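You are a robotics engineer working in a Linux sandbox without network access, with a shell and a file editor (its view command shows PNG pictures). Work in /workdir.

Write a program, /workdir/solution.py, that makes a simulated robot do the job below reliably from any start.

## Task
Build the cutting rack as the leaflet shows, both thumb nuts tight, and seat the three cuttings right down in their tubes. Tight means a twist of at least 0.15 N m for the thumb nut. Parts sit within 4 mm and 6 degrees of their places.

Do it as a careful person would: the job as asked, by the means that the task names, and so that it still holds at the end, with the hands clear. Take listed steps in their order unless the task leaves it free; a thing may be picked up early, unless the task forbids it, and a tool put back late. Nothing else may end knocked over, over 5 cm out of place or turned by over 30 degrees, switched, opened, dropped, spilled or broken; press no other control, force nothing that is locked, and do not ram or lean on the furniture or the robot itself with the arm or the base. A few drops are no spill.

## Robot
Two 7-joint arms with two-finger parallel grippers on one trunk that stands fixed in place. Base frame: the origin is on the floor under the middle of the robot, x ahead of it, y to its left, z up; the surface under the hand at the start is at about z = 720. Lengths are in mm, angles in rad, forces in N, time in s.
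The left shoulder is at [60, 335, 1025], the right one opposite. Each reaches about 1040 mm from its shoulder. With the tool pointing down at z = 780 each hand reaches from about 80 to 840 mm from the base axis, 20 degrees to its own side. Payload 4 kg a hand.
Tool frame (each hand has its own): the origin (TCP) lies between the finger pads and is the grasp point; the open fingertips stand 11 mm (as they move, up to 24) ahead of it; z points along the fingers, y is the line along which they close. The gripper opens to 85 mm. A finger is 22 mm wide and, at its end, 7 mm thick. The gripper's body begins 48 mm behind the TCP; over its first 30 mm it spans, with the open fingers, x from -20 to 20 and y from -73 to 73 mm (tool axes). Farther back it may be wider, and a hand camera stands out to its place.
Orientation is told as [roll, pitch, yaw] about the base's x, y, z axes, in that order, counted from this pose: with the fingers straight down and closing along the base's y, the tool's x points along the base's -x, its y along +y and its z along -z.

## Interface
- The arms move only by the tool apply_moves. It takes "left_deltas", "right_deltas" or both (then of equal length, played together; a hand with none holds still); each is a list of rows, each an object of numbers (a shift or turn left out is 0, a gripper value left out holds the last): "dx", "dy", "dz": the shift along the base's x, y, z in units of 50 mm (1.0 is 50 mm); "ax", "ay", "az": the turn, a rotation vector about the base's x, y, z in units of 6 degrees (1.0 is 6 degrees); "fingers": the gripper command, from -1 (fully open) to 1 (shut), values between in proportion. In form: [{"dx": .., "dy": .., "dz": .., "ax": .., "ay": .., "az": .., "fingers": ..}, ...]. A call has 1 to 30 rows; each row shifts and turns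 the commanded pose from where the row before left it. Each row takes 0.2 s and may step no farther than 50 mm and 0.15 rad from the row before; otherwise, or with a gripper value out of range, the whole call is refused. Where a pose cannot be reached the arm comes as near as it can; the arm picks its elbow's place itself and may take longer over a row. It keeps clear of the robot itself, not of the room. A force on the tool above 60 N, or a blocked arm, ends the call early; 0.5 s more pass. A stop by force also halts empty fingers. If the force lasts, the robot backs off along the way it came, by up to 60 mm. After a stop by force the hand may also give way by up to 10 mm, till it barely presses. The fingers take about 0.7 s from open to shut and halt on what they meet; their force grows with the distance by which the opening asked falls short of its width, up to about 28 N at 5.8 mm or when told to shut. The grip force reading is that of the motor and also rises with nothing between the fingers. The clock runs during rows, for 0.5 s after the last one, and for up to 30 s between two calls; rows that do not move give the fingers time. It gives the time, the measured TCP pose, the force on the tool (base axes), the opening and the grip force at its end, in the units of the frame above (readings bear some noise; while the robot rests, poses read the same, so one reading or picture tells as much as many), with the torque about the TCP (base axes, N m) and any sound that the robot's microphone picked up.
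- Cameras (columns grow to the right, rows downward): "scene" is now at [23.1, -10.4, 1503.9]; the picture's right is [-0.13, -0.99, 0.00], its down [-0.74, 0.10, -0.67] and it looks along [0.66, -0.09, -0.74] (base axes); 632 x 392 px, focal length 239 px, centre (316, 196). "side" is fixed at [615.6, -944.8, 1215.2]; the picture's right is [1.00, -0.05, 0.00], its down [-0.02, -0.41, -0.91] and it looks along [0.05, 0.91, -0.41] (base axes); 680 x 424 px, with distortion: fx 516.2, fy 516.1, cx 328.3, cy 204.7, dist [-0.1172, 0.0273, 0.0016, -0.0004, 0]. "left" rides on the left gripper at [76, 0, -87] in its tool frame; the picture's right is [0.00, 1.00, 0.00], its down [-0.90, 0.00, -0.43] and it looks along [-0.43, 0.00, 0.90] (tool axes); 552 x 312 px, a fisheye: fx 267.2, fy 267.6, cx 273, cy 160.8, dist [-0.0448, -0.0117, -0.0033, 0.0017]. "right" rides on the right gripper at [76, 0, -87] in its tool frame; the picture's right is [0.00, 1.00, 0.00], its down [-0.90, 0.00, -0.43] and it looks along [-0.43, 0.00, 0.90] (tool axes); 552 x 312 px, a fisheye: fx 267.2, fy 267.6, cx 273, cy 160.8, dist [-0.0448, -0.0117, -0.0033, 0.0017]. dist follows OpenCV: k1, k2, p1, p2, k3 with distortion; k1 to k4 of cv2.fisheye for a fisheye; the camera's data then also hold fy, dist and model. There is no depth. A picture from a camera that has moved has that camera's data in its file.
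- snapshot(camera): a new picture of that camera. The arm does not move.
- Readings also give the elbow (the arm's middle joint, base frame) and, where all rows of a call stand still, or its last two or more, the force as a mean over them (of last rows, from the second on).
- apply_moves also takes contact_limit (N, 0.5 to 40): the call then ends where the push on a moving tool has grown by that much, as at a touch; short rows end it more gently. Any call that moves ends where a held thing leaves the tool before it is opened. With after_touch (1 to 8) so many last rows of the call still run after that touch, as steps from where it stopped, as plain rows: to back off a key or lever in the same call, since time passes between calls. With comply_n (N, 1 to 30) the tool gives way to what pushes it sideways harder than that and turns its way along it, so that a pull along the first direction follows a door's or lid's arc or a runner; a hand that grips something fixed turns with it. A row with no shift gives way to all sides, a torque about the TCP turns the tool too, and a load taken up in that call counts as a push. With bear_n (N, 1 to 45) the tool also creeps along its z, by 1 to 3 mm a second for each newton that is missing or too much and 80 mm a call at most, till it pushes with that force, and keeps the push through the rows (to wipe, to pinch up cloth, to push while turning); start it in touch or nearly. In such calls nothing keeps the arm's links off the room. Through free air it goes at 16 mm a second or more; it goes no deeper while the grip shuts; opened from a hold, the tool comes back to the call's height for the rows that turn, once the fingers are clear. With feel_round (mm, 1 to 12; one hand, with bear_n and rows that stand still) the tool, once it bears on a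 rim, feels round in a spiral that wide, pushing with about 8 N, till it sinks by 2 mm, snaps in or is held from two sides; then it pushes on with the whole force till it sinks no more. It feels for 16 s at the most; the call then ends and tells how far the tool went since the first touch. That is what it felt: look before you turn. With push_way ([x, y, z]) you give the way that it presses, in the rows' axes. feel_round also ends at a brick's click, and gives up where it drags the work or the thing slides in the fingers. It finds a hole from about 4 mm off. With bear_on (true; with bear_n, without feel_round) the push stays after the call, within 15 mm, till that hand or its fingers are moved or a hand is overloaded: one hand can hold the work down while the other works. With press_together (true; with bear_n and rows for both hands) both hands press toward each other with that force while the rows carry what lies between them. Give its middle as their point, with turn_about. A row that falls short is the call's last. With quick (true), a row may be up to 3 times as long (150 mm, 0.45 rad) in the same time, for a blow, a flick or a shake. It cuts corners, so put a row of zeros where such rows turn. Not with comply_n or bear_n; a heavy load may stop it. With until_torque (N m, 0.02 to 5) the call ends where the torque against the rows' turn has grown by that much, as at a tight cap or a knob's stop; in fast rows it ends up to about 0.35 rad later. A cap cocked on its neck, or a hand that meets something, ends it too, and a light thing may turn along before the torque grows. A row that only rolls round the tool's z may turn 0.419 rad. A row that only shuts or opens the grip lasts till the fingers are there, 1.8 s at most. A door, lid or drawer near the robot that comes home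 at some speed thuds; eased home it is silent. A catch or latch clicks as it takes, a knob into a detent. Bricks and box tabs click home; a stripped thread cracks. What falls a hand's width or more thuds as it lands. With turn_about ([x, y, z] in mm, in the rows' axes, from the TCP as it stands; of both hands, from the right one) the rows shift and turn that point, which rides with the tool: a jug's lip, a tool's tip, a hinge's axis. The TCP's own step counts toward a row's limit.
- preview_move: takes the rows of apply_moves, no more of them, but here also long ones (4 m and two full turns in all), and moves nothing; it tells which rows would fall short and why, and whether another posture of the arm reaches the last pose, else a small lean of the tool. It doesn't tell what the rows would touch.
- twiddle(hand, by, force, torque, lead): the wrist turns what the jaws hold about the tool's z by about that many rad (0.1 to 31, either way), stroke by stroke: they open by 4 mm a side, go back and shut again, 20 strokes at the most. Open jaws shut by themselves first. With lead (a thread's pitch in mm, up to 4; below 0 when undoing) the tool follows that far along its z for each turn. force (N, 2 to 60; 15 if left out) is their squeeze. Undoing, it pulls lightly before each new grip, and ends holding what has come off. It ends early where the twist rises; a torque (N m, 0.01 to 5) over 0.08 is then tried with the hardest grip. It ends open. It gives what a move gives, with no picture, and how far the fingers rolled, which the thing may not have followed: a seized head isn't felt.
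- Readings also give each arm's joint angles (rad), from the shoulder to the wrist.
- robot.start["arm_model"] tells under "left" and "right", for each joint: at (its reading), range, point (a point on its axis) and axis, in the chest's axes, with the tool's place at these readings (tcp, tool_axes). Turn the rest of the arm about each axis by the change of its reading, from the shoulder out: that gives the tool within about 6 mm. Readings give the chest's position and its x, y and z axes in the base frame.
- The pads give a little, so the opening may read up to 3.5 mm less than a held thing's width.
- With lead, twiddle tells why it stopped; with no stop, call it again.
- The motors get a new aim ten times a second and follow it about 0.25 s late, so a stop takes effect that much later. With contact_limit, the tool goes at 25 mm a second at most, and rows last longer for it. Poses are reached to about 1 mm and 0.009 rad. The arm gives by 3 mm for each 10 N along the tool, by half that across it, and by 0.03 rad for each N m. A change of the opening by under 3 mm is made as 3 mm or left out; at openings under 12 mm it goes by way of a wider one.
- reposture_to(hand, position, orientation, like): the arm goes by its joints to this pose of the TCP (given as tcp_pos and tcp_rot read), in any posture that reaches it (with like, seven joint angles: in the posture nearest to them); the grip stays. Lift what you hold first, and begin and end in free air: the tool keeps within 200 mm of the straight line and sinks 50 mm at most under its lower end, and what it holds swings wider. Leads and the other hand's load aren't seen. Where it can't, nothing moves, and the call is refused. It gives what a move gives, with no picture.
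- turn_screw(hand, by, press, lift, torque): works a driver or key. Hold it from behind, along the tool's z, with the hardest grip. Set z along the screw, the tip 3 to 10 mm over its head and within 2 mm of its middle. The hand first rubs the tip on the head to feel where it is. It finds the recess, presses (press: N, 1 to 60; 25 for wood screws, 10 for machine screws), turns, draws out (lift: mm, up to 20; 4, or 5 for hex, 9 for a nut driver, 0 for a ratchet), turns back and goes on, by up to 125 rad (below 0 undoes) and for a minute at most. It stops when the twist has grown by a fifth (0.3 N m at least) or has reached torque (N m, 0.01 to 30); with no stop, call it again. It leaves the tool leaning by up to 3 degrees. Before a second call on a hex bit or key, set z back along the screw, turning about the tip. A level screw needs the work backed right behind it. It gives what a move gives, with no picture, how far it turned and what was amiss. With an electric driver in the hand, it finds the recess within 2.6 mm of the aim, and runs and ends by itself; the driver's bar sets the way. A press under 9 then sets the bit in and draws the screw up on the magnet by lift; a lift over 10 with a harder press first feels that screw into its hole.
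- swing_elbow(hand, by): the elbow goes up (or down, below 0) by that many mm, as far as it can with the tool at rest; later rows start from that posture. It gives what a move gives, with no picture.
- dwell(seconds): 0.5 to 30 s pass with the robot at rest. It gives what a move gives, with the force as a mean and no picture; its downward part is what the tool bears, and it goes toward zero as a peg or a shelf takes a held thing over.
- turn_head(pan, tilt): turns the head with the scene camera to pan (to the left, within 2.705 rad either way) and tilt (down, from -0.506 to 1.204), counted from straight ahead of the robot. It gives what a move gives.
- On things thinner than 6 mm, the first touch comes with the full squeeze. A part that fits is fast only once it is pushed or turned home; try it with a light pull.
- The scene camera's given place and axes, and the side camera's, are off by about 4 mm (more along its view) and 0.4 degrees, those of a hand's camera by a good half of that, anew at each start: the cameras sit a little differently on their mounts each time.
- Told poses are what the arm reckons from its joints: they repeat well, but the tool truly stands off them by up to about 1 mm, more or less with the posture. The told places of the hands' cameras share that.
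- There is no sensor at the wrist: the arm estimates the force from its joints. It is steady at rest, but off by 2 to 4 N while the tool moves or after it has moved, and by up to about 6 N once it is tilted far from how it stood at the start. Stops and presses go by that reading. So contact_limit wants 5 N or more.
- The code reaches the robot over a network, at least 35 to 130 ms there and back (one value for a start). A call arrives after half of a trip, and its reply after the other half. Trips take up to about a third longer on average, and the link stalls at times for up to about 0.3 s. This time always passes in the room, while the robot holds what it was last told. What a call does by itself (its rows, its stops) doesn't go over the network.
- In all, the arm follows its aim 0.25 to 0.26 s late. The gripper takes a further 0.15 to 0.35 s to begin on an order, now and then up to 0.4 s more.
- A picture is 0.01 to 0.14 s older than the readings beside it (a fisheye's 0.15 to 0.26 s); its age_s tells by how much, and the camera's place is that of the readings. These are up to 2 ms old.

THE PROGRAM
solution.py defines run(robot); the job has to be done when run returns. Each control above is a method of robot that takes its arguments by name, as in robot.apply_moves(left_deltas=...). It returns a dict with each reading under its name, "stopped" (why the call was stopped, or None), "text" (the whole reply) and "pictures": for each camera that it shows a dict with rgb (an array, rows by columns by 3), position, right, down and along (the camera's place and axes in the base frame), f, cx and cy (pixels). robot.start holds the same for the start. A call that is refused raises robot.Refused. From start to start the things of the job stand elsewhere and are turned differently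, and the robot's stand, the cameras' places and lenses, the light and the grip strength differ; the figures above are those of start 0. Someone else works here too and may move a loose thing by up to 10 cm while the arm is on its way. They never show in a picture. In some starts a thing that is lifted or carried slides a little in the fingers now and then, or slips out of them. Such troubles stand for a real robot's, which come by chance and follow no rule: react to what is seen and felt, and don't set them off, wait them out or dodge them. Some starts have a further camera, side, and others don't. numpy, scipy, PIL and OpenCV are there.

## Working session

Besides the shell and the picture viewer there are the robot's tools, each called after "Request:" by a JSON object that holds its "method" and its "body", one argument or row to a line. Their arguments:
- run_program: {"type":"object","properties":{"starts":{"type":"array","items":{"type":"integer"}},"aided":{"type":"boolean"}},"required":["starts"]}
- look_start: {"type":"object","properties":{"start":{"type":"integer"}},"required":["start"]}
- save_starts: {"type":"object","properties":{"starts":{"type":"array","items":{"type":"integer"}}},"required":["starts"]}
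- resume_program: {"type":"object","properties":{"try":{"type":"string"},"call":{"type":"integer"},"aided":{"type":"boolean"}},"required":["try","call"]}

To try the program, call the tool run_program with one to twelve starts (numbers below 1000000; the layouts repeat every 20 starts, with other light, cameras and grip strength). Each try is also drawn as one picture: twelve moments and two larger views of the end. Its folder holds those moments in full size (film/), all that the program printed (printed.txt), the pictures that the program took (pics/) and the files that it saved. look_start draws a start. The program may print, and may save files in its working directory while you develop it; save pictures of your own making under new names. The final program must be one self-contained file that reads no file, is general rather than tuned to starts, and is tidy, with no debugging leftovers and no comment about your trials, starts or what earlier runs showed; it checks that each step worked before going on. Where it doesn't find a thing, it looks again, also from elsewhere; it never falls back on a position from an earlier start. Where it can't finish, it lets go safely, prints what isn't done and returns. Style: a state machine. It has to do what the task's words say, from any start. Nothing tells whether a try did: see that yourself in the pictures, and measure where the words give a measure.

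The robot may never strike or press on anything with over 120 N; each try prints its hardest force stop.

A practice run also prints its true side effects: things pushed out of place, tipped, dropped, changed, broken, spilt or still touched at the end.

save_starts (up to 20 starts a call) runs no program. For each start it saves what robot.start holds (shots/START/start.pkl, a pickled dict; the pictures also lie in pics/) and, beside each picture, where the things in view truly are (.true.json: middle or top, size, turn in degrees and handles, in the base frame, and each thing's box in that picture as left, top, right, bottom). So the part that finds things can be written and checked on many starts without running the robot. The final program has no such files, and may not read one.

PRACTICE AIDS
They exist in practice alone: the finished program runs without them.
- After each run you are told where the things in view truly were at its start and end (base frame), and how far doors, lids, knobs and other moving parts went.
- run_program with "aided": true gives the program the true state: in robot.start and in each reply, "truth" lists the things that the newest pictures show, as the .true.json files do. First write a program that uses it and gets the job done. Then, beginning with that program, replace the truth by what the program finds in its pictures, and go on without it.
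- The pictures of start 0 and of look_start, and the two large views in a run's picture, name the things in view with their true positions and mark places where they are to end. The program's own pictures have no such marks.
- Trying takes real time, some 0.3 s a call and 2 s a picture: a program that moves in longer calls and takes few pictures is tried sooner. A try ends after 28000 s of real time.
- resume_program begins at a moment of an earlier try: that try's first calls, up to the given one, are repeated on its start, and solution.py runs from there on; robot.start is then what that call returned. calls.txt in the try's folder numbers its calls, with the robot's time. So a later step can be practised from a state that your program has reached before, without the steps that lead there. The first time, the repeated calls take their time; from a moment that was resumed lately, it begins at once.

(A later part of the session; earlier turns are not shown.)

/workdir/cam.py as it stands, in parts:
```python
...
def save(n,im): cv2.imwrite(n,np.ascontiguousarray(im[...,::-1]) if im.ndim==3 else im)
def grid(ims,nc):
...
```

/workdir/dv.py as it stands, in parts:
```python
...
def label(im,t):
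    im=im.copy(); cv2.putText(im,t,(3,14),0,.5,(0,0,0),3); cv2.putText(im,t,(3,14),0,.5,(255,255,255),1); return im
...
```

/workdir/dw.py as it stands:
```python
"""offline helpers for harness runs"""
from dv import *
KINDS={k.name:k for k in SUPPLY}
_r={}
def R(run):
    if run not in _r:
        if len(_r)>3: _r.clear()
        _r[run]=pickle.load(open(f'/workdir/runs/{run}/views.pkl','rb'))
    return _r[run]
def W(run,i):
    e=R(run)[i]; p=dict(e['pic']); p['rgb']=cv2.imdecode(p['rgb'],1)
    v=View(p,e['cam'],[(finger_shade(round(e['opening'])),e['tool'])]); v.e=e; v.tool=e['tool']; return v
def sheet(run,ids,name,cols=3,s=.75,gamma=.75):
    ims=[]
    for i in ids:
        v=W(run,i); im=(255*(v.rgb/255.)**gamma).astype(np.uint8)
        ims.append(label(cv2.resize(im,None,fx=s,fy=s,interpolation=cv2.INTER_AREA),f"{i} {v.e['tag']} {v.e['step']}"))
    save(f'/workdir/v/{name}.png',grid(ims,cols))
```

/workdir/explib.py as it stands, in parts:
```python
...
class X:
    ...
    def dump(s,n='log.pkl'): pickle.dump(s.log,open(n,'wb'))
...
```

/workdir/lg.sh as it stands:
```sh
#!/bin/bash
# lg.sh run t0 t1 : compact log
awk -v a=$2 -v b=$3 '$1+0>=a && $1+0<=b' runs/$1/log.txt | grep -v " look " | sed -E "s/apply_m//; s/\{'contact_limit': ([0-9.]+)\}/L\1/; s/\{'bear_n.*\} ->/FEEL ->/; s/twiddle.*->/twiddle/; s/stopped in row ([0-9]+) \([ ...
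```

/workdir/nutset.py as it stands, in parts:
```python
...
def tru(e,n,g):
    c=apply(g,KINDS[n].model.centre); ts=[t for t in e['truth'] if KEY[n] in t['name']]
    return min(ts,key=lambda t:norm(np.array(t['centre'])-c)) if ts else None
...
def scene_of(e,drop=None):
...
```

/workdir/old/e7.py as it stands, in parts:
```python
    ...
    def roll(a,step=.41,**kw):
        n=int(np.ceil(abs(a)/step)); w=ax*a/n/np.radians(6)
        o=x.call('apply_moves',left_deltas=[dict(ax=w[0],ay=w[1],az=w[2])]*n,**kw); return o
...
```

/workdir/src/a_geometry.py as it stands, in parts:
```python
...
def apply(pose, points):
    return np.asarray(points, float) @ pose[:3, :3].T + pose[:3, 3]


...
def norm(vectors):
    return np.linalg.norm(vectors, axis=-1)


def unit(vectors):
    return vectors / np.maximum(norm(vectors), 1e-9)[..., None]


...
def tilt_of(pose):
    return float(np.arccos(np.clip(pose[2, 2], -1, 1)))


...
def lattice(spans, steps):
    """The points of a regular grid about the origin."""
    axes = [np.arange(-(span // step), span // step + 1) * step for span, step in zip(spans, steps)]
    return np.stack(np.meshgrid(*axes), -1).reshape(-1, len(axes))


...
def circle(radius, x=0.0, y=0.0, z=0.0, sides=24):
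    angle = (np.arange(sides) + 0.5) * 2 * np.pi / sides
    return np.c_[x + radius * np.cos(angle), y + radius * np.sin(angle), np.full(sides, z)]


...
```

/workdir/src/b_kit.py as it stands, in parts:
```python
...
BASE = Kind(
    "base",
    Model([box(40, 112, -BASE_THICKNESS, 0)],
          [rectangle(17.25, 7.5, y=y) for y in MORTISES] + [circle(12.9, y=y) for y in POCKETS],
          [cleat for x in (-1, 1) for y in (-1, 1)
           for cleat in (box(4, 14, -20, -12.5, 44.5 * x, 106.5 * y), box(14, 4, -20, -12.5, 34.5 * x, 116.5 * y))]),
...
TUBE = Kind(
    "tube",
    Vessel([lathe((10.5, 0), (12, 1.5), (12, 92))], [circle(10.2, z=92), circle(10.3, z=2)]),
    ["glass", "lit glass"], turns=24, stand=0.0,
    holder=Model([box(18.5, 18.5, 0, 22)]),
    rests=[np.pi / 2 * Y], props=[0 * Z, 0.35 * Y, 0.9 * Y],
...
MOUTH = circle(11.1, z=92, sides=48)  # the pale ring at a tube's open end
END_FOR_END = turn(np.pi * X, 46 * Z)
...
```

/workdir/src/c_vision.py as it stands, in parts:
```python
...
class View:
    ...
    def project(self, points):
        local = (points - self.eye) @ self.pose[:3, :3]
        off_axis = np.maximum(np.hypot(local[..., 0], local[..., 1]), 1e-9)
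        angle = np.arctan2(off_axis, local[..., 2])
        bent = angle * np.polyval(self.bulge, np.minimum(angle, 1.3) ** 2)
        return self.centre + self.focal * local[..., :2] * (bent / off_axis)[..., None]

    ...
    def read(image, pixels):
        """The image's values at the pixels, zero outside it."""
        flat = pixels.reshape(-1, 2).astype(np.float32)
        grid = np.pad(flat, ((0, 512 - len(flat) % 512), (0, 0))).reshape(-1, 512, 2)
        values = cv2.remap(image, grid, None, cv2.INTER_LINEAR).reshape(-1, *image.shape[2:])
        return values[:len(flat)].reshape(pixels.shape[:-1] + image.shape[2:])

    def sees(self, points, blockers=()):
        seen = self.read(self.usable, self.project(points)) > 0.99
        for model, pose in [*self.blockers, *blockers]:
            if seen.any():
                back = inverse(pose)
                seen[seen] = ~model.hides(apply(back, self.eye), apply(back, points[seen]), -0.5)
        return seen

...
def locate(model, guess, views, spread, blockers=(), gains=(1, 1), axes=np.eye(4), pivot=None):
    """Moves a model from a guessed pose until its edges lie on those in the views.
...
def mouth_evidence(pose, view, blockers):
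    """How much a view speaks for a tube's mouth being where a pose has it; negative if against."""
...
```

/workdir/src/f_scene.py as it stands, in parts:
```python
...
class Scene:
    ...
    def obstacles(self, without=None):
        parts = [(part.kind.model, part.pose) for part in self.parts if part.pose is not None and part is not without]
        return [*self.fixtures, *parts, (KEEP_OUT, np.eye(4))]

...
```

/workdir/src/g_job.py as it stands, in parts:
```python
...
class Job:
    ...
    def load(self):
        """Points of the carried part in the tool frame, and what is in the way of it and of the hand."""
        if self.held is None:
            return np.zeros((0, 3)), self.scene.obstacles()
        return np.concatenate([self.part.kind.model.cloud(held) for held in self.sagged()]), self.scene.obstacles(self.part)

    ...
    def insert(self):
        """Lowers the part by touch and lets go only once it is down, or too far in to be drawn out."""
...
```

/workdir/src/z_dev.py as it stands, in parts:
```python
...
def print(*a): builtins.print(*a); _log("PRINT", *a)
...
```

View /workdir/runs/043_start125/film.png

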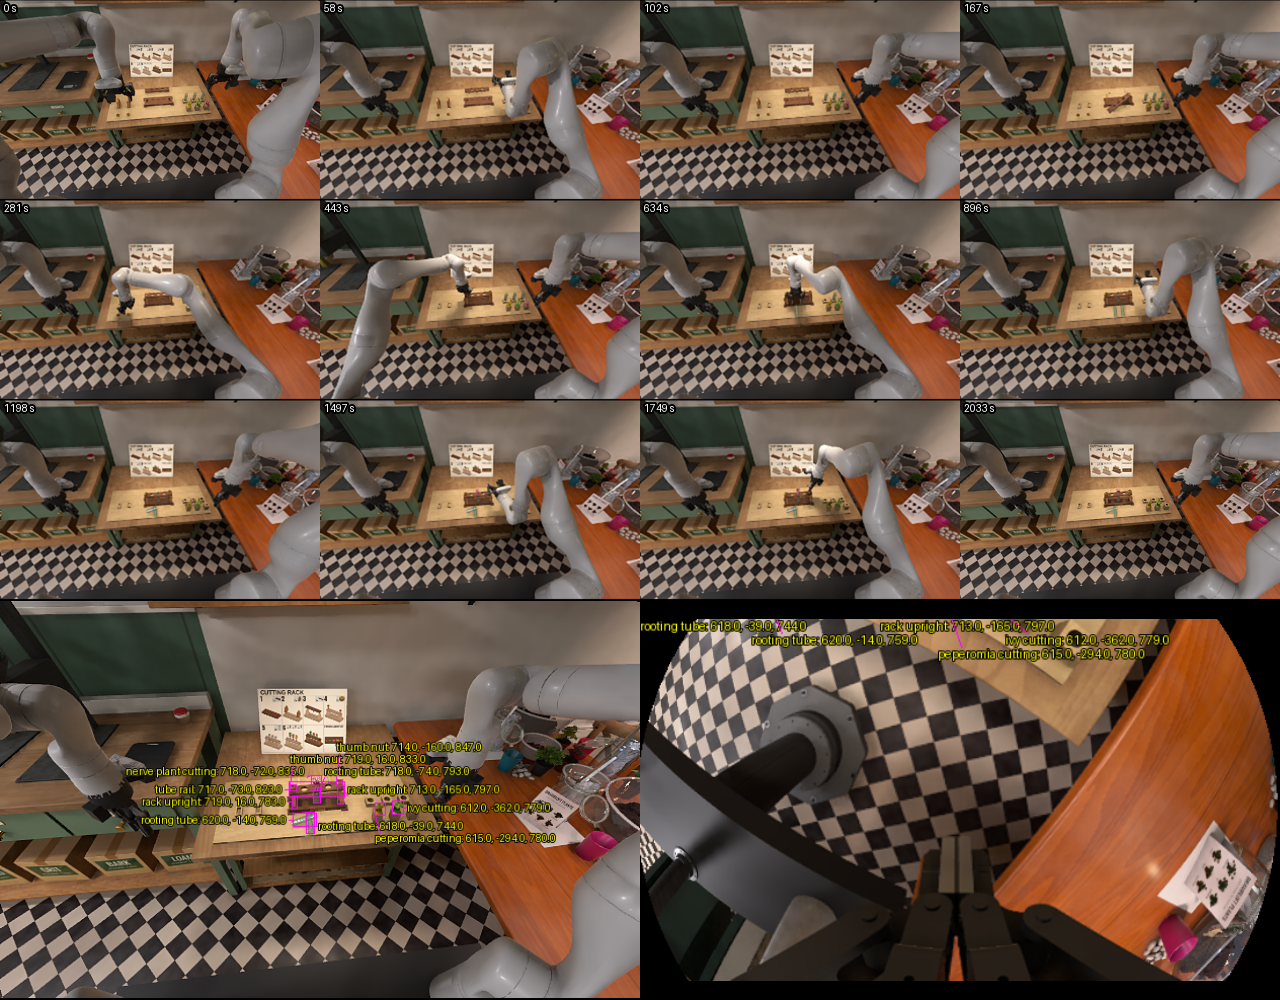

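```bash
cd /workdir; cat > /tmp/q1.py <<'EOF'
import sys,pickle,numpy as np
r=pickle.load(open(f'/workdir/runs/{sys.argv[1]}/views.pkl','rb')); last=None
for i,e in enumerate(r):
    ts=[(t['name'][-7:],t['centre'],t['tilt']) for t in e['truth'] or [] if any(k in t['name'] for k in sys.argv[2].split(',')) and abs(t['centre'][0]-718)<25 and -200<t['centre'][1]<50]
    d={ (n,round(c[1]/60)):(c,tl) for n,c,tl in ts}
    last=last or {}
    for k,(c,tl) in d.items():
        if k not in last or np.abs(np.subtract(c,last[k])).max()>1.5: print(i,round(e['t']),e['tag'],e['step'],k[0],c,tl); last[k]=c
EOF
python3 /tmp/q1.py 043_start125 "upright,rail,base"; W=200 ./lg.sh 043_start125 1560 1625 | sed -E "s/j\[[^]]*\] e\[[^]]*\] //" | grep -v -E "^[0-9.]+ [lr] 5 -> .*F \[[^]]*\] $" | cut -c1-165 | head -30
```

```text
2 20 survey None ck base [718.0, -75.0, 742.0] 0
7 78 align right upright upright [718.0, -163.0, 820.0] 0
8 82 insert right upright upright [719.0, -164.0, 784.0] 0
11 118 align left upright upright [718.0, 16.0, 822.0] 0
12 122 insert left upright upright [718.0, 16.0, 783.0] 0
23 262 insert rail be rail [719.0, -76.0, 815.0] 0
62 741 verify middle tube be rail [718.0, -74.0, 815.0] 0
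71 875 approach right tube upright [708.0, -166.0, 798.0] 7
71 875 approach right tube be rail [714.0, -73.0, 823.0] 5
116 1485 insert pink cutting upright [718.0, 18.0, 784.0] 4
116 1485 insert pink cutting upright [715.0, -163.0, 799.0] 14
116 1485 insert pink cutting be rail [720.0, -69.0, 824.0] 6
117 1488 verify pink cutting upright [709.0, -163.0, 797.0] 11
117 1488 verify pink cutting be rail [715.0, -68.0, 823.0] 5
119 1508 insert pink cutting upright [718.0, 15.0, 784.0] 0
119 1508 insert pink cutting upright [711.0, -167.0, 798.0] 6
119 1508 insert pink cutting be rail [716.0, -75.0, 823.0] 5
120 1511 verify pink cutting upright [709.0, -166.0, 798.0] 6
126 1618 inspect None be rail [715.0, -73.0, 823.0] 4
134 1777 inspect None upright [711.0, -165.0, 798.0] 6
140 1897 inspect None be rail [717.0, -73.0, 823.0] 4
1565.5 l repostu 0 {'position': [450.0, 390.0, 1000.0], 'orientation': [0.0, 0.0, 2.6]} -> [450.1 389.6 1000.3] f[1 0 -100] y2.60 w34.1 F [-1.4, -0.2, 0
1567.1 r 1 -> [450.5 -390.4 999.9] f[0 0 -100] y-2.60 w85.2 F [0.0, -1.0, 0.9] 
1575.1 r repostu 0 {'position': [700.0, -230.0, 1000.0], 'orientation': [1.7763568394002505e-15, 1.5, -3.1415926535897913]} -> [700.3 -230.1 999.6] f[100 0 -7] y3.14
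1578.0 r 11 -> [612.6 -119.7 892.7] f[96 0 -27] y-3.14 w85.2 F [-2.3, -1.4, 0.5] 
1580.3 r 7 -> [629.4 -29.6 912.5] f[91 0 -40] y3.14 w85.2 F [-0.3, -0.4, 0.3] 
1580.3 fit rack 0.63 [715.7 -75.2 758.1] moved [-2.8 -0.3 5.6] [-0.6 0.5 -0.1] tilt 0.8 
1580.3 fit upright 0.56 [708.8 -169.3 764.3] moved [-6.6 -4.2 5.3] [-3.5 2.3 0.7] tilt 5.0 TRUE [709.0, -166.0, 798.0] err [1.4 -1. -2.3] yaw -89.0 tilt 6
1580.3 fit upright 0.55 [707.7 -169.1 766.6] moved [-7.7 -3.9 7.5] [-4.7 1.9 1.1] tilt 5.9 TRUE [709.0, -166.0, 798.0] err [0.1 -0.1 -0.1] yaw -89.0 tilt 6
1580.3 fit upright 0.78 [717.3 15. 754.5] moved [1.4 0.2 -2.7] [0.3 0.7 -0.3] tilt 1.2 TRUE [718.0, 16.0, 783.0] err [-0. -0.8 3. ] yaw -89.0 tilt 0
1580.3 fit upright 0.79 [721.7 16.1 756.2] moved [5.8 1.3 -0.9] [1.5 -3.7 -1. ] tilt 3.3 TRUE [718.0, 16.0, 783.0] err [2. -0.3 4.7] yaw -89.0 tilt 0
1580.3 fit rail 0.82 [714.7 -73.8 817.9] moved [-1.5 0.8 1.8] [-3.5 0.7 -2.5] tilt 4.3 TRUE [715.0, -74.0, 823.0] err [-0.2 0.6 -0.2] yaw -93.0 tilt 4
1580.3 fit rail 0.82 [714.6 -73.8 817.9] moved [-1.6 0.8 1.8] [-3.6 0.8 -2.6] tilt 4.4 TRUE [715.0, -74.0, 823.0] err [-0.3 0.6 -0.1] yaw -93.0 tilt 4
1580.3 STRAIGHTEN 
1582.6 r 1 -> [629.4 -29.5 912.6] f[91 0 -40] y3.14 w0.0 F [-0.3, -0.5, 0.2] 
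1586.8 r 16 -> [713.9 -168.9 893.9] f[20 20 -96] y-2.35 w0.0 F [-0.9, -0.7, 0.5] 
1589.5 r 13 L15.0 -> [714.2 -168.2 881.8] f[20 20 -96] y-2.36 w0.0 F [-1.0, -1.0, 1.5] STOP10: the force on the tool changed by as much as was asked; t
1590.8 r 4 -> [713.6 -168.8 920.7] f[20 19 -96] y-2.35 w0.0 F [-0.1, 0.1, 0.4] 
1593.8 r 11 -> [712.7 9.9 893.9] f[19 20 -96] y-2.36 w0.0 F [-0.2, -1.0, 1.1] 
1597.2 r 14 L15.0 -> [712.9 10. 866.7] f[20 20 -96] y-2.36 w0.0 F [-4.0, -2.3, 11.1] 
1598.5 r 4 -> [712.8 8.8 897.9] f[20 20 -96] y-2.36 w0.0 F [-0.1, -1.7, -0.5] 
1598.5 MISS [-0.1 -1.2 -8.8] [-0.2 0.2 -0.1]
1599.5 r 2 -> [713. 10.7 905.7] f[20 20 -96] y-2.36 w0.0 F [-0.5, -0.9, -0.2] 
1599.5 PRINT g: the rack was leaning
1599.5 INSPECT 
1601.3 r 1 -> [712.9 10.7 905.8] f[20 20 -96] y-2.36 w85.2 F [-0.5, -0.9, -0.2] 
1606.5 r 23 -> [450.7 -389. 1000.4] f[0 0 -100] y-2.60 w85.2 F [0.6, -0.7, 0.3] 
1614.7 r repostu 0 {'position': [700.0, -230.0, 1000.0], 'orientation': [1.7763568394002505e-15, 1.5, -3.1415926535897913]} -> [700.6 -229.6 999.9] f[100 0 -7] y3.14
1617.6 r 11 -> [613. -120.6 892.2] f[96 0 -27] y3.14 w85.2 F [-0.1, 0.2, 1.6] 
1619.8 r 7 -> [629. -29.6 912.9] f[91 0 -41] y-3.14 w85.2 F [-0.8, 0.7, -0.3] 
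1619.8 fit rack 0.63 [716.1 -75.1 757.6] moved [-2.4 -0.2 5. ] [-0.8 0.6 -0.1] tilt 1.0 
```

```bash
cd /workdir; W=220 ./lg.sh 043_start125 755 880 | sed -E "s/j\[[^]]*\] e\[[^]]*\] //" | cut -c1-190 | head -70; python3 - <<'EOF'
import pickle
r=pickle.load(open('/workdir/runs/043_start125/views.pkl','rb'))
for i in range(62,73):
    e=r[i]; print(i,round(e['t']),e['tag'],[(t['name'][-4:],t['centre']) for t in e['truth'] if 'rail' in t['name'] or 'tube' in t['name'] and t['centre'][0]<690])
EOF
```

```text
 755.5 r 1 -> [702.3 -265.4 926.6] f[40 19 -90] y-2.72 w32.9 F [0.1, -1.4, -0.5] 
 757.1 r dwell 0 {'seconds': 1} -> [702.3 -265.4 926.5] f[40 19 -90] y-2.72 w32.9 F [0.1, -1.4, -0.5] 
 758.5 r 1 -> [702.3 -265.4 926.5] f[40 19 -90] y-2.72 w0.0 F [0.1, -1.4, -0.4] 
 758.5 PRINT right tube: dropped by the harness
 758.5 SEEK right tube
 760.3 r 1 -> [702.3 -265.4 926.5] f[40 19 -90] y-2.72 w85.2 F [0.1, -1.5, -0.4] 
 762.8 r 9 -> [588.7 -325.1 962.8] f[56 0 -83] y-3.14 w85.2 F [-0.5, -0.1, 0.3] 
 766.5 r 14 -> [588.5 -73.8 962.4] f[56 -1 -83] y3.14 w85.2 F [-0.8, 0.0, -1.0] 
 770.7 r 17 -> [450.5 -390.7 999.9] f[0 0 -100] y-2.60 w85.2 F [0.7, 0.2, -0.4] 
 775.5 r repostu 0 {'position': [450.0, -390.0, 1000.0], 'orientation': [0.0, 0.0, -2.6]} -> [450.1 -390.5 1000. ] f[0 0 -100] y-2.60 w85.2 F [0.6, 0.9, -0.4] 
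 779.0 l 14 -> [588.4 175.3 962.8] f[57 0 -82] y3.14 w85.2 F [-1.1, -0.7, 2.2] 
 779.0 search tube 4 19.1s 0.56 [616 -48 741] t92; 0.45 [709 -217 752] t74; 0.02 [695 -426 766] t80; 0.02 [718 -117 766] t89 TRUE [618.0, -47.0, 744.0] err [-2.4 -1. -3.3] yaw 90.0 tilt 90
 779.0 STUDY right tube
 802.5 l 14 -> [449.8 390. 1000.4] f[0 0 -100] y2.60 w85.2 F [-1.3, -0.4, 0.0] 
 803.4 l repostu 0 {'position': [450.0, 390.0, 1000.0], 'orientation': [0.0, 0.0, 2.6]} -> [449.9 390.1 1000.3] f[0 0 -100] y2.60 w85.2 F [0.1, 0.5, 1.3] 
 807.4 r 16 -> [678.7 -305. 816.5] f[56 0 -83] y3.14 w85.2 F [-1.0, -0.5, -0.7] 
 810.1 r 8 -> [608.4 -217.2 846.1] f[89 0 -45] y-3.14 w85.2 F [-0.3, 0.3, -0.2] 
 812.8 r 8 -> [679.5 -126.4 841.4] f[57 0 -82] y3.14 w85.2 F [-1.4, -0.6, -0.5] 
 812.8 search tube 4 22.6s 0.47 [705 -217 753] t75 TRUE [705.0, -219.0, 755.0] err [0.1 2. -2.2] yaw -52.0 tilt 74
 812.8 PLAN_MOVE right tube
 812.8 plan right 0.57 [700.9 -239.9 763.5] [16. -12. -98.] [637.5 -50. 760.6] [36. -0. -93.] w 24 goal [664. -50. 743.9] ruled out [0, 0]
 812.8 APPROACH right tube
 836.7 r 1 -> [679.3 -126.3 841.4] f[57 0 -82] y3.14 w52.4 F [-1.4, -0.6, -0.5] 
 841.0 r 18 -> [694.4 -234.8 807.2] f[16 -12 -98] y1.46 w52.4 F [-0.9, -0.1, -0.3] 
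 841.0 fit tube 0.52 [703.1 -261.7 741.1] moved [0.4 -0.4 0.5] [0.5 0. -0.7] tilt 74.2 TRUE [705.0, -219.0, 755.0] err [1.1 1.5 -1.3] yaw -52.0 tilt 74
 841.0 fit tube 0.51 [703.1 -261.7 741.2] moved [0.4 -0.5 0.6] [0.5 0. -0.8] tilt 74.2 TRUE [705.0, -219.0, 755.0] err [1.1 1.4 -1.3] yaw -52.0 tilt 74
 841.0 PICK right tube
 842.2 r 2 -> [696.4 -236.4 798.5] f[15 -12 -98] y1.45 w52.4 F [0.5, 0.9, -1.2] 
 845.5 r 13 L7.0 -> [700.6 -239.9 762.8] f[16 -12 -98] y1.45 w52.4 F [0.0, -0.1, -0.5] 
 846.9 r 1 -> [700.6 -239.7 763.7] f[16 -12 -98] y1.45 w23.9 F [0.4, 0.4, -0.2] 
 846.9 LAY_DOWN right tube
 851.6 r 20 -> [637.6 -49.9 785.5] f[36 0 -93] y-3.14 w23.9 F [-2.1, -0.3, -0.4] 
 853.1 r 12 L7.0 -> [637.9 -49. 782.4] f[36 0 -93] y3.14 w23.9 F [0.2, -0.6, 0.7] STOP5: the force on the tool changed by as much as was asked; the commanded pose now lies 
 854.5 r 1 -> [637.8 -50. 782.3] f[36 0 -93] y3.14 w52.4 F [-0.6, -1.0, -0.7] 
 856.1 r 5 -> [621.4 -50.3 824. ] f[36 0 -93] y3.14 w52.4 F [-0.3, -0.9, -1.1] 
 856.1 PLAN_MOVE right tube
 860.8 r 20 -> [449. -389.7 1001.3] f[0 0 -100] y-2.60 w52.4 F [0.1, -0.7, -0.6] 
 868.7 r repostu 0 {'position': [700.0, -230.0, 1000.0], 'orientation': [1.7763568394002505e-15, 1.5, -3.1415926535897913]} -> [699.9 -230.5 999.4] f[100 0 -7] y-3.14 w5
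 868.7 plan right 1.05 [562.2 -50.1 770.2] [96. 7. -28.] [715.1 -117.5 849.7] [21. -21. -96.] w 24 goal [718.4 -120.9 747.5] ruled out [0, 0]
 868.7 APPROACH right tube
 870.7 r 5 -> [648.2 -179.4 938. ] f[99 2 -13] y3.08 w52.4 F [0.0, 0.8, 0.2] 
 872.3 r 5 -> [583.7 -116.4 860.3] f[98 5 -21] y3.02 w52.4 F [0.1, 0.7, 0.5] 
 873.9 r 5 -> [519.1 -53.8 782.8] f[96 7 -28] y2.94 w52.4 F [-0.6, -0.7, -0.4] 
 874.9 r 2 -> [519.1 -53.8 782.7] f[96 7 -28] y2.94 w52.4 F [-0.6, -1.2, -0.4] 
 874.9 fit tube 0.27 [664. -55.5 764.3] moved [-0.4 -6.5 -1.4] [0. 0. -3.8] tilt 90.1 TRUE [618.0, -41.0, 744.0] err [0.1 -11.4 20.3] yaw 90.0 tilt 90
 874.9 fit tube 0.36 [645.5 -54.7 765. ] moved [-18.9 -5.7 -0.8] [-0. -0.2 -3.9] tilt 90.3 TRUE [618.0, -41.0, 744.0] err [-18.4 -10.5 20.7] yaw 90.0 tilt 90
 874.9 PRINT right tube: the part lies a little differently
 874.9 PLAN_MOVE right tube
 874.9 plan right 1.68 [642.8 -58.6 780.1] [-15. 27. -95.] [702.7 -120.9 837.2] [99. -0. -17.] w 24 goal [718.4 -120.9 747.5] ruled out [0, 0]
 874.9 APPROACH right tube
 877.8 r 5 -> [562.6 -58.6 805.1] f[72 14 -68] y2.99 w52.4 F [-0.5, -0.5, 0.4] 
62 741 verify [('rail', [718.0, -74.0, 815.0]), ('tube', [618.0, -47.0, 744.0])]
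63 746 approach [('rail', [718.0, -74.0, 815.0]), ('tube', [618.0, -47.0, 744.0])]
64 763 seek [('rail', [718.0, -74.0, 815.0]), ('tube', [618.0, -47.0, 744.0])]
65 766 seek [('rail', [718.0, -74.0, 815.0]), ('tube', [618.0, -47.0, 744.0])]
66 779 seek [('rail', [718.0, -74.0, 815.0]), ('tube', [618.0, -47.0, 744.0])]
67 807 study [('rail', [718.0, -74.0, 815.0]), ('tube', [618.0, -47.0, 744.0])]
68 810 study [('rail', [718.0, -74.0, 815.0]), ('tube', [618.0, -47.0, 744.0])]
69 813 study [('rail', [718.0, -74.0, 815.0]), ('tube', [618.0, -47.0, 744.0])]
70 841 approach [('rail', [718.0, -74.0, 815.0]), ('tube', [618.0, -47.0, 744.0])]
71 875 approach [('rail', [714.0, -73.0, 823.0]), ('tube', [618.0, -41.0, 744.0]), ('tube', [619.0, -97.0, 744.0])]
72 882 approach [('rail', [714.0, -73.0, 823.0]), ('tube', [618.0, -41.0, 744.0]), ('tube', [619.0, -97.0, 744.0])]
```

```bash
cd /workdir; cat > /tmp/m1.py <<'EOF'
import sys; sys.path.insert(0,'/workdir')
from nutset import *
cases=[]
for s in (120,121,122,125,127):
    run=f'043_start{s}'; r=R(run)
    for i,e in enumerate(r):
        if e['tag'] in('approach','align') and e['fits'] and e['fits'][0][0]=='tube':
            f=max((f for f in e['fits'] if f[0]=='tube'),key=lambda f:f[3]); pose=f[2]
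            if (tilt_of(pose)>0.5 and e['tag']=='approach'):
                cases.append((run,i,pose,f[3]))
pickle.dump(cases,open('/tmp/mouth.pkl','wb'))
ims=[]
for n,(run,i,pose,sup) in enumerate(cases):
    v=W(run,i); e=v.e; ev=[mouth_evidence(p,v,[]) for p in (pose,pose@END_FOR_END)]
    t=tru(e,'tube',pose); c=apply(pose,TUBE.model.centre)
    print(n,run[-3:],i,round(e['t']),f'{sup:.2f}',c.round(),pose[:3,2].round(1),np.round(ev,2),'err',(c-t['centre']).round(),t['yaw'],t['tilt'],'cos',round(unit(v.eye-c)@pose[:3,2],2))
EOF
python3 /tmp/m1.py | sed -E 's/ +/ /g; s/\. / /g; s/\.\]/]/g; s/\[ /[/g'; python3 -c "
import pickle
r=pickle.load(open('/workdir/runs/043_start125/views.pkl','rb'))
print([t for t in r[70]['truth'] if 'rooting' in t['name']])"
```

```text
0 120 91 961 0.49 [669 -322 759] [0.6 0.7 0.4] [-0.1 0.11] err [-0 0 -1] -17.0 112 cos 0.94
1 120 92 968 0.47 [670 -322 759] [-0.6 -0.7 -0.4] [0.2 0.03] err [1 -0 -1] -17.0 112 cos -0.44
2 120 93 1005 0.39 [618 -43 746] [-1 0.1 0 ] [-0.06 0.03] err [-1 -3 2] -90.0 90 cos 0.81
3 120 94 1011 0.79 [621 -40 745] [1 -0 -0] [0.03 0.12] err [2 -0 1] -90.0 90 cos 0.58
4 120 95 1016 0.43 [619 -39 745] [-1 -0 0] [-0.07 0.03] err [-0 1 1] -90.0 90 cos 0.8
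5 120 96 1023 0.52 [617 -40 742] [1 0 -0] [0.03 0.03] err [-2 -0 -2] -90.0 90 cos 0.59
6 120 98 1090 0.38 [628 -50 742] [0 1 -0] [-0.1 0.03] err [-1 -1 -2] 178.0 90 cos 0.83
7 121 47 540 0.54 [839 -442 744] [-1 -0 0] [-0.1 0.03] err [-1 -1 0] 92.0 90 cos 0.9
8 121 56 605 0.52 [838 -440 741] [1 0 -0] [0.03 0.11] err [-2 1 -3] 92.0 90 cos 0.09
9 121 57 612 0.42 [842 -443 742] [-1 -0 0] [-0.03 0.03] err [2 -2 -2] 92.0 90 cos 0.83
10 121 64 710 0.50 [827 -355 743] [-0.8 0.6 0 ] [0.01 0.03] err [1 -1 -1] -131.0 90 cos 0.83
11 122 47 561 0.62 [663 -277 738] [0.4 0.9 -0 ] [-0.1 0.08] err [-3 -6 -6] 154.0 90 cos 0.66
12 122 55 667 0.74 [672 -241 744] [0.4 0.9 0 ] [-0.1 0.19] err [-1 -0 -0] 153.0 90 cos 0.67
13 122 56 672 0.66 [672 -242 743] [-0.4 -0.9 -0 ] [0.24 0.12] err [-1 -1 -1] 153.0 90 cos -0.44
14 122 57 694 0.41 [618 -46 744] [-1 -0.1 -0 ] [-0.06 0.03] err [-1 2 0] 90.0 90 cos 0.78
15 122 58 701 0.70 [620 -48 745] [1 0 -0] [0.03 0.11] err [1 -0 1] 90.0 90 cos 0.58
16 122 59 710 0.53 [618 -48 743] [-1 -0 0] [-0.05 0.03] err [-1 -0 -1] 90.0 90 cos 0.88
17 122 60 717 0.75 [619 -48 744] [1 0 -0] [0.03 0.04] err [-0 -0 -0] 90.0 90 cos 0.61
18 122 62 753 0.43 [617 -41 741] [0 -1 0] [-0.06 0.03] err [-1 3 -3] -178.0 90 cos 0.84
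19 125 47 550 0.51 [758 -271 738] [-0.6 0.8 -0 ] [0.03 0.03] err [3 -6 -6] -141.0 90 cos 0.58
20 125 49 587 0.55 [620 -63 743] [-1 -0 0] [-0.07 0.03] err [0 -1 -1] 91.0 90 cos 0.92
21 125 50 594 0.58 [621 -62 746] [1 0 -0] [-0.1 0.04] err [1 0 2] 91.0 90 cos 0.66
22 125 52 626 0.54 [620 -53 744] [-1 0 0] [-0.09 0.03] err [0 -1 -0] 90.0 90 cos 0.92
23 125 53 634 0.57 [617 -52 742] [1 -0 -0] [-0.1 0.04] err [-3 -0 -2] 90.0 90 cos 0.67
24 125 55 663 0.48 [624 -49 743] [-1 0 0] [-0.07 0.03] err [1 0 -1] 89.0 90 cos 0.88
25 125 56 671 0.61 [623 -48 744] [1 -0 -0] [0.03 0.03] err [-0 1 0] 89.0 90 cos 0.6
26 125 58 712 0.34 [616 -49 746] [-1 0.1 0 ] [-0.07 0.03] err [-2 -2 2] 90.0 90 cos 0.8
27 125 70 841 0.52 [706 -218 754] [0.1 1 0.3] [0.09 0.07] err [1 1 -1] -52.0 74 cos -0.24
28 125 71 875 0.36 [600 -52 765] [-1 0.1 -0 ] [-0.1 0.03] err [-18 -11 21] 90.0 90 cos 0.76
29 125 72 882 0.28 [596 -43 764] [1 -0.1 0 ] [-0.1 0.03] err [-22 -2 20] 90.0 90 cos 0.74
30 125 73 902 0.35 [598 -50 764] [-1 0.1 0 ] [-0.1 0.03] err [-20 -9 20] 90.0 90 cos 0.8
31 125 74 909 0.31 [597 -44 764] [1 -0 0] [-0.1 0.03] err [-21 -3 20] 90.0 90 cos 0.71
32 125 81 1005 0.45 [618 -96 744] [-1 0 0] [-0.05 0.03] err [-1 1 -0] 90.0 90 cos 0.87
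33 125 82 1012 0.38 [614 -97 741] [1 -0 -0] [0.03 0.03] err [-5 -0 -3] 90.0 90 cos 0.61
34 125 84 1046 0.29 [633 -36 761] [0 -1 -0] [-0.1 0.03] err [15 3 17] 90.0 90 cos 0.93
35 127 73 924 0.58 [811 -200 743] [-1 0.2 0 ] [-0.04 0.03] err [-2 -1 -1] 81.0 90 cos 0.71
36 127 74 931 0.68 [812 -197 741] [1 -0.2 -0 ] [0.03 0.23] err [-1 2 -3] 81.0 90 cos 0.09
37 127 75 935 0.70 [812 -197 740] [-1 0.2 0 ] [0.23 0.03] err [-1 2 -4] 81.0 90 cos -0.14
38 127 76 945 0.72 [812 -197 740] [-1 0.2 0 ] [0.23 0.03] err [-1 2 -4] 81.0 90 cos -0.14
39 127 77 967 0.45 [617 -44 742] [-1 -0 0] [-0.04 0.03] err [-1 2 -2] 90.0 90 cos 0.78
40 127 78 974 0.79 [621 -44 745] [1 0 -0] [0.03 0.08] err [3 2 1] 90.0 90 cos 0.56
41 127 79 983 0.57 [617 -44 743] [-1 -0 0] [-0.05 0.03] err [-1 2 -1] 90.0 90 cos 0.89
42 127 80 990 0.81 [619 -44 743] [1 -0 -0] [0.03 0.07] err [1 2 -1] 90.0 90 cos 0.58
43 127 82 1022 0.46 [620 -43 741] [-1 0 0] [-0.05 0.03] err [-0 2 -3] 90.0 90 cos 0.77
44 127 101 1245 0.70 [617 -52 742] [1 0 0] [0.18 0.11] err [-3 1 -2] 92.0 90 cos 0.58
45 127 103 1275 0.45 [626 -33 739] [-1 -0 0] [-0.04 0.03] err [3 2 -5] 90.0 90 cos 0.73
46 127 104 1282 0.76 [621 -34 743] [1 -0 0] [0.03 0.06] err [-2 1 -1] 90.0 90 cos 0.6
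47 127 105 1286 0.81 [623 -34 745] [1 -0 -0] [0.03 0.12] err [0 1 1] 90.0 90 cos 0.57
48 127 106 1294 0.54 [622 -33 743] [-1 -0 0] [-0.05 0.03] err [-1 2 -1] 90.0 90 cos 0.87
49 127 107 1298 0.75 [620 -34 741] [1 -0 -0] [0.03 0.09] err [-3 1 -3] 90.0 90 cos -0.15
50 127 108 1301 0.44 [622 -34 742] [-1 -0 0] [0 0.03] err [-1 1 -2] 90.0 90 cos 0.73
[{'name': 'rooting tube', 'centre': [618.0, -47.0, 744.0], 'size': [24.0, 24.0, 92.0], 'yaw': 90.0, 'tilt': 90, 'foot_top_z': [732.0, 757.0]}, {'name': 'rooting tube', 'centre': [719.0, -75.0, 793.0], 'size': [24.0, 24.0, 92.0], 'yaw': -60.0, 'tilt': 0, 'foot_top_z': [747.0, 839.0]}, {'name': 'rooting tube', 'centre': [705.0, -219.0, 755.0], 'size': [24.0, 24.0, 92.0], 'yaw': -52.0, 'tilt': 74, 'foot_top_z': [728.0, 781.0]}]
```

```bash
cd /workdir; cat > /tmp/m2.py <<'EOF'
import sys; sys.path.insert(0,'/workdir')
from nutset import *
cases=pickle.load(open('/tmp/mouth.pkl','rb')); ims=[]
for n in map(int,sys.argv[1:]):
    run,i,pose,sup=cases[n]; v=W(run,i); U=v.project(apply(pose,TUBE.model.corners)); c=(U.min(0)+U.max(0))/2; h=(U.max(0)-U.min(0)).max()/2+10
    M=np.array([[1,0,h-c[0]],[0,1,h-c[1]]])*(240/(2*h)); im=cv2.warpAffine(v.rgb,M,(240,240),flags=cv2.INTER_CUBIC)
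    m=M@np.r_[v.project(apply(pose,100*Z)),1]; cv2.circle(im,(int(m[0]),int(m[1])),3,(255,0,0),-1)
    ims.append(label(im,f'{n} {run[-3:]}'))
save('/workdir/v/m.png',grid(ims,5))
EOF
python3 /tmp/m2.py 2 3 14 15 16 20 21 39 40 44 45 46 47 12 13 36 37 8 9 10
```

```text
(no output)
```

View /workdir/v/m.png

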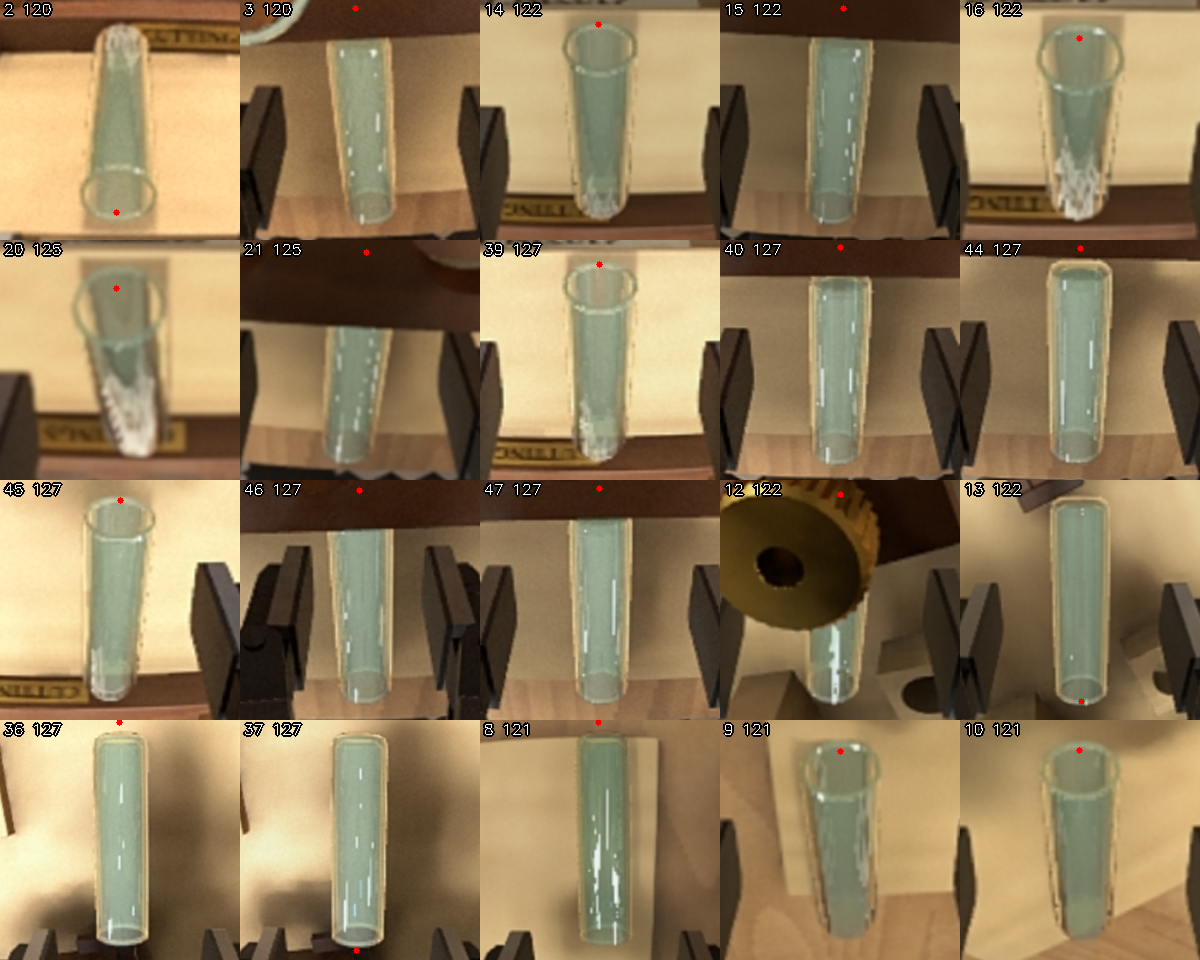

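```bash
cd /workdir; python3 /tmp/m2.py 0 1 6 18 19 27 32 33 7 11 35 22 24 34 43; grep -l "tube: dropped\|tube: the part slipped" runs/0[234]*/log.txt | tr '\n' ' '
```

```text
runs/028_start0/log.txt runs/028_start1/log.txt runs/043_start120/log.txt runs/043_start121/log.txt runs/043_start122/log.txt runs/043_start125/log.txt runs/043_start127/log.txt 
```

View /workdir/v/m.png

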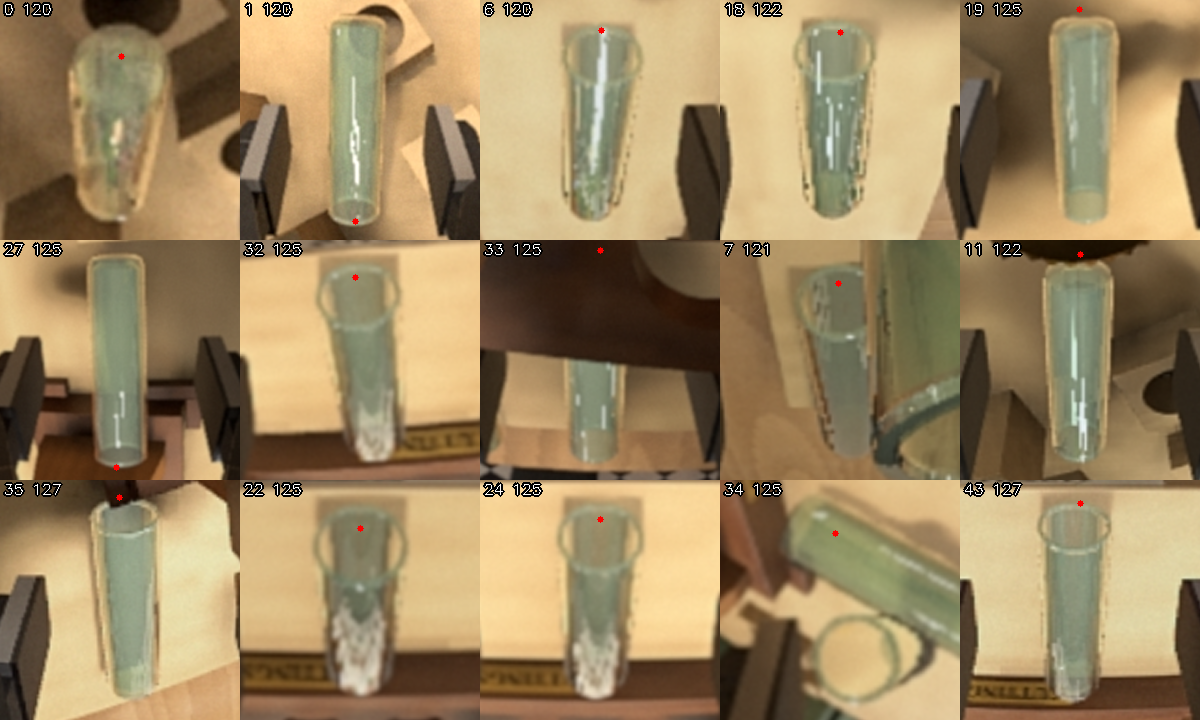

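```bash
cd /workdir; cat > /tmp/m3.py <<'EOF'
import sys; sys.path.insert(0,'/workdir')
from nutset import *
cases=pickle.load(open('/tmp/mouth.pkl','rb'))
wrong={0,3,5,8,11,12,15,17,19,21,23,25,33,36,40,42,44,46,47,49}; skip={28,29,30,31,34}
out=[]; seen=set()
for n,(run,i,pose,sup) in enumerate(cases):
    if n in skip: continue
    r=R(run); e=r[i]; true=pose@END_FOR_END if n in wrong else pose
    def obs(e):
        s=scene_of(e); return [o for o in s.obstacles() if not (o[0] is TUBE.model and tilt_of(o[1])>.3)]
    tc=tru(e,'tube',pose)['centre']
    out.append(('app',run,i,true))
    if r[i-1]['tag']=='study':
        ids=(i-3,i-2,i-1); vs=[W(run,k) for k in ids]
        p,s=locate(TUBE.model,true,vs,(2,2,2,.03,.03,.03),obs(e),TUBE.gains)
        out+=[('study',run,k,p) for k in ids]
    if i+1<len(r) and r[i+1]['tag']=='align' and r[i+1]['fits']:
        f=max((f for f in r[i+1]['fits'][:2] if f[0]=='tube'),key=lambda f:f[3])
        out.append(('hand-' if n in wrong else 'hand',run,i+1,f[2]@END_FOR_END if n in wrong else f[2]))
for run in ('042_start100','042_start103','042_start105','042_start108','042_start110'):
    r=R(run)
    for i,e in enumerate(r):
        if e['tag'] in('align','verify') and r[i-1]['tag']!=e['tag'] and 'tube' in e['step']:
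            f=max((f for f in e['fits'] if f[0]=='tube'),key=lambda f:f[3]); out.append(('normal '+e['tag'],run,i,f[2]))
data=[]
for tag,run,i,p in out:
    v=W(run,i); s=scene_of(v.e); c=apply(p,TUBE.model.centre)
    bl=[(j,) for j in ()]
    keep=[(next(k for k in [*KINDS.values(),BASE] if k.model is m).name,T) for m,T in s.obstacles()[1:] if any(k.model is m for k in KINDS.values()) and not (m is TUBE.model and (norm(apply(T,m.centre)-c)<40 or tilt_of(T)>.3))]
    data.append((tag,run,i,p,keep))
pickle.dump(data,open('/tmp/mouthset.pkl','wb')); print(Counter(d[0] for d in data))
EOF
python3 /tmp/m3.py; cat > /tmp/m4.py <<'EOF'
import sys; sys.path.insert(0,'/workdir')
from nutset import *
data=pickle.load(open('/tmp/mouthset.pkl','rb'))
DISC=np.r_[circle(3,sides=6),circle(6.5,sides=12)]
def feats(pose,view,blockers):
    rings = apply(pose, MOUTH + lattice((1.5, 1.5, 4), (1.5, 1.5, 0.8))[:, None])
    sight, pixels = view.eye - rings.mean((0, 1)), view.project(rings)
    across = unit(np.roll(pixels, 1, 1) - np.roll(pixels, -1, 1))[..., ::-1] * [1, -1]
    across *= max(2.0, 2.0 * view.focal[0] / norm(sight))
    seen = view.sees(apply(pose, MOUTH), blockers); L=np.log(view.light)
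    inner, ring, outer = (view.read(L, pixels + side * across)[:, seen] for side in (-1, 0, 1))
    out=[]
    for w in ([0,0,1],[-1,1,0],[-1,0,1]):
        a,b,c=inner@w,ring@w,outer@w
        out.append(np.clip(b-np.maximum(a,c),-.15,.3).sum(1).max()/max(seen.sum(),20))
    g=L@[-1,0,1.]
    d,body=[apply(pose,DISC+z*Z) for z in (92,60)]
    sd,sb=view.sees(d,blockers),view.sees(body,blockers)
    out.append(np.median(view.read(g,view.project(body[sb])))-np.median(view.read(g,view.project(d[sd]))) if sd.mean()>.5 and sb.mean()>.5 else np.nan)
    return out+[unit(sight)@pose[:3,2],seen.mean()]
rows=[]
for tag,run,i,p,keep in data:
    v=W(run,i); bl=[(KINDS[n].model,T) for n,T in keep]
    rows.append((tag,run,i,feats(p,v,bl),feats(p@END_FOR_END,v,bl),mouth_evidence(p,v,bl)-mouth_evidence(p@END_FOR_END,v,bl)))
pickle.dump(rows,open('/tmp/mouthf.pkl','wb'))
for tag in sorted({r[0] for r in rows}):
    A=np.array([r[3] for r in rows if r[0]==tag]); B=np.array([r[4] for r in rows if r[0]==tag]); old=np.array([r[5] for r in rows if r[0]==tag])
    print(tag,len(A),'old wrong',(old<-.05).sum(),'right',(old>.05).sum())
    for k,n in enumerate(('blue','g-r','b-r','disc')):
        d=A[:,k]-B[:,k]; print('   ',n,'mouth',np.nanpercentile(A[:,k],[0,10,50,90]),'closed',np.nanpercentile(B[:,k],[10,50,90,100]),'diff>0',(d>0).sum(),'<0',(d<0).sum(),'min',np.nanmin(d).round(2))
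EOF
python3 /tmp/m4.py 2>&1 | grep -v -i warn
```

```text
Counter({'app': 46, 'study': 30, 'normal verify': 16, 'normal align': 15, 'hand-': 9, 'hand': 1})
  return _nanquantile_unchecked(
  d=A[:,k]-B[:,k]; print('   ',n,'mouth',np.nanpercentile(A[:,k],[0,10,50,90]),'closed',np.nanpercentile(B[:,k],[10,50,90,100]),'diff>0',(d>0).sum(),'<0',(d<0).sum(),'min',np.nanmin(d).round(2))
app 46 old wrong 20 right 14
    blue mouth [-0.03  0.02  0.09  0.19] closed [-0.07 -0.01  0.02  0.18] diff>0 42 <0 4 min -0.07
    g-r mouth [-0.06 -0.05 -0.03  0.02] closed [-0.07 -0.04  0.    0.  ] diff>0 31 <0 15 min -0.06
    b-r mouth [-0.07 -0.06 -0.04  0.05] closed [-0.08 -0.04  0.    0.02] diff>0 26 <0 20 min -0.07
    disc mouth [0.07 0.16 0.26 0.36] closed [0.05 0.18 0.65 0.84] diff>0 20 <0 13 min -0.65
hand 1 old wrong 0 right 0
    blue mouth [0.16 0.16 0.16 0.16] closed [-0.07 -0.07 -0.07 -0.07] diff>0 1 <0 0 min 0.23
    g-r mouth [0.19 0.19 0.19 0.19] closed [-0.05 -0.05 -0.05 -0.05] diff>0 1 <0 0 min 0.24
    b-r mouth [0.25 0.25 0.25 0.25] closed [-0.05 -0.05 -0.05 -0.05] diff>0 1 <0 0 min 0.3
    disc mouth [-0.06 -0.06 -0.06 -0.06] closed [-0.02 -0.02 -0.02 -0.02] diff>0 0 <0 1 min -0.04
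hand- 9 old wrong 0 right 9
    blue mouth [-0.09 -0.08 -0.04  0.04] closed [-0.06 -0.03  0.02  0.05] diff>0 3 <0 6 min -0.1
    g-r mouth [-0.05 -0.05 -0.04  0.01] closed [-0.07 -0.06 -0.04 -0.04] diff>0 9 <0 0 min 0.01
    b-r mouth [-0.05 -0.05 -0.04  0.1 ] closed [-0.09 -0.06 -0.04 -0.  ] diff>0 9 <0 0 min 0.0
    disc mouth [0.04 0.04 0.09 0.19] closed [-0.39 -0.31 -0.26 -0.25] diff>0 9 <0 0 min 0.33
normal align 15 old wrong 0 right 15
    blue mouth [0.26 0.3  0.3  0.3 ] closed [-0.11 -0.1  -0.09 -0.08] diff>0 15 <0 0 min 0.36
    g-r mouth [0.23 0.24 0.25 0.25] closed [-0.1  -0.09 -0.08 -0.08] diff>0 15 <0 0 min 0.32
    b-r mouth [0.24 0.25 0.26 0.26] closed [-0.11 -0.1  -0.1  -0.09] diff>0 15 <0 0 min 0.35
    disc mouth [1.24 1.26 1.56 1.73] closed [-0.05 -0.04 -0.02 -0.01] diff>0 15 <0 0 min 1.25
normal verify 16 old wrong 0 right 10
    blue mouth [0.13 0.19 0.21 0.26] closed [0. 0. 0. 0.] diff>0 16 <0 0 min 0.13
    g-r mouth [0.15 0.16 0.19 0.21] closed [0. 0. 0. 0.] diff>0 16 <0 0 min 0.15
    b-r mouth [0.18 0.2  0.23 0.28] closed [0. 0. 0. 0.] diff>0 16 <0 0 min 0.18
    disc mouth [nan nan nan nan] closed [nan nan nan nan] diff>0 0 <0 0 min nan
study 30 old wrong 4 right 3
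    blue mouth [-0.03 -0.02  0.01  0.07] closed [-0.06 -0.03  0.02  0.07] diff>0 24 <0 6 min -0.06
    g-r mouth [-0.08 -0.03 -0.02  0.  ] closed [-0.06 -0.03 -0.02 -0.  ] diff>0 25 <0 5 min -0.06
    b-r mouth [-0.08 -0.04 -0.01  0.  ] closed [-0.07 -0.04 -0.01  0.01] diff>0 25 <0 5 min -0.09
    disc mouth [0.09 0.21 0.29 0.4 ] closed [0.17 0.44 0.79 0.85] diff>0 6 <0 15 min -0.59
```

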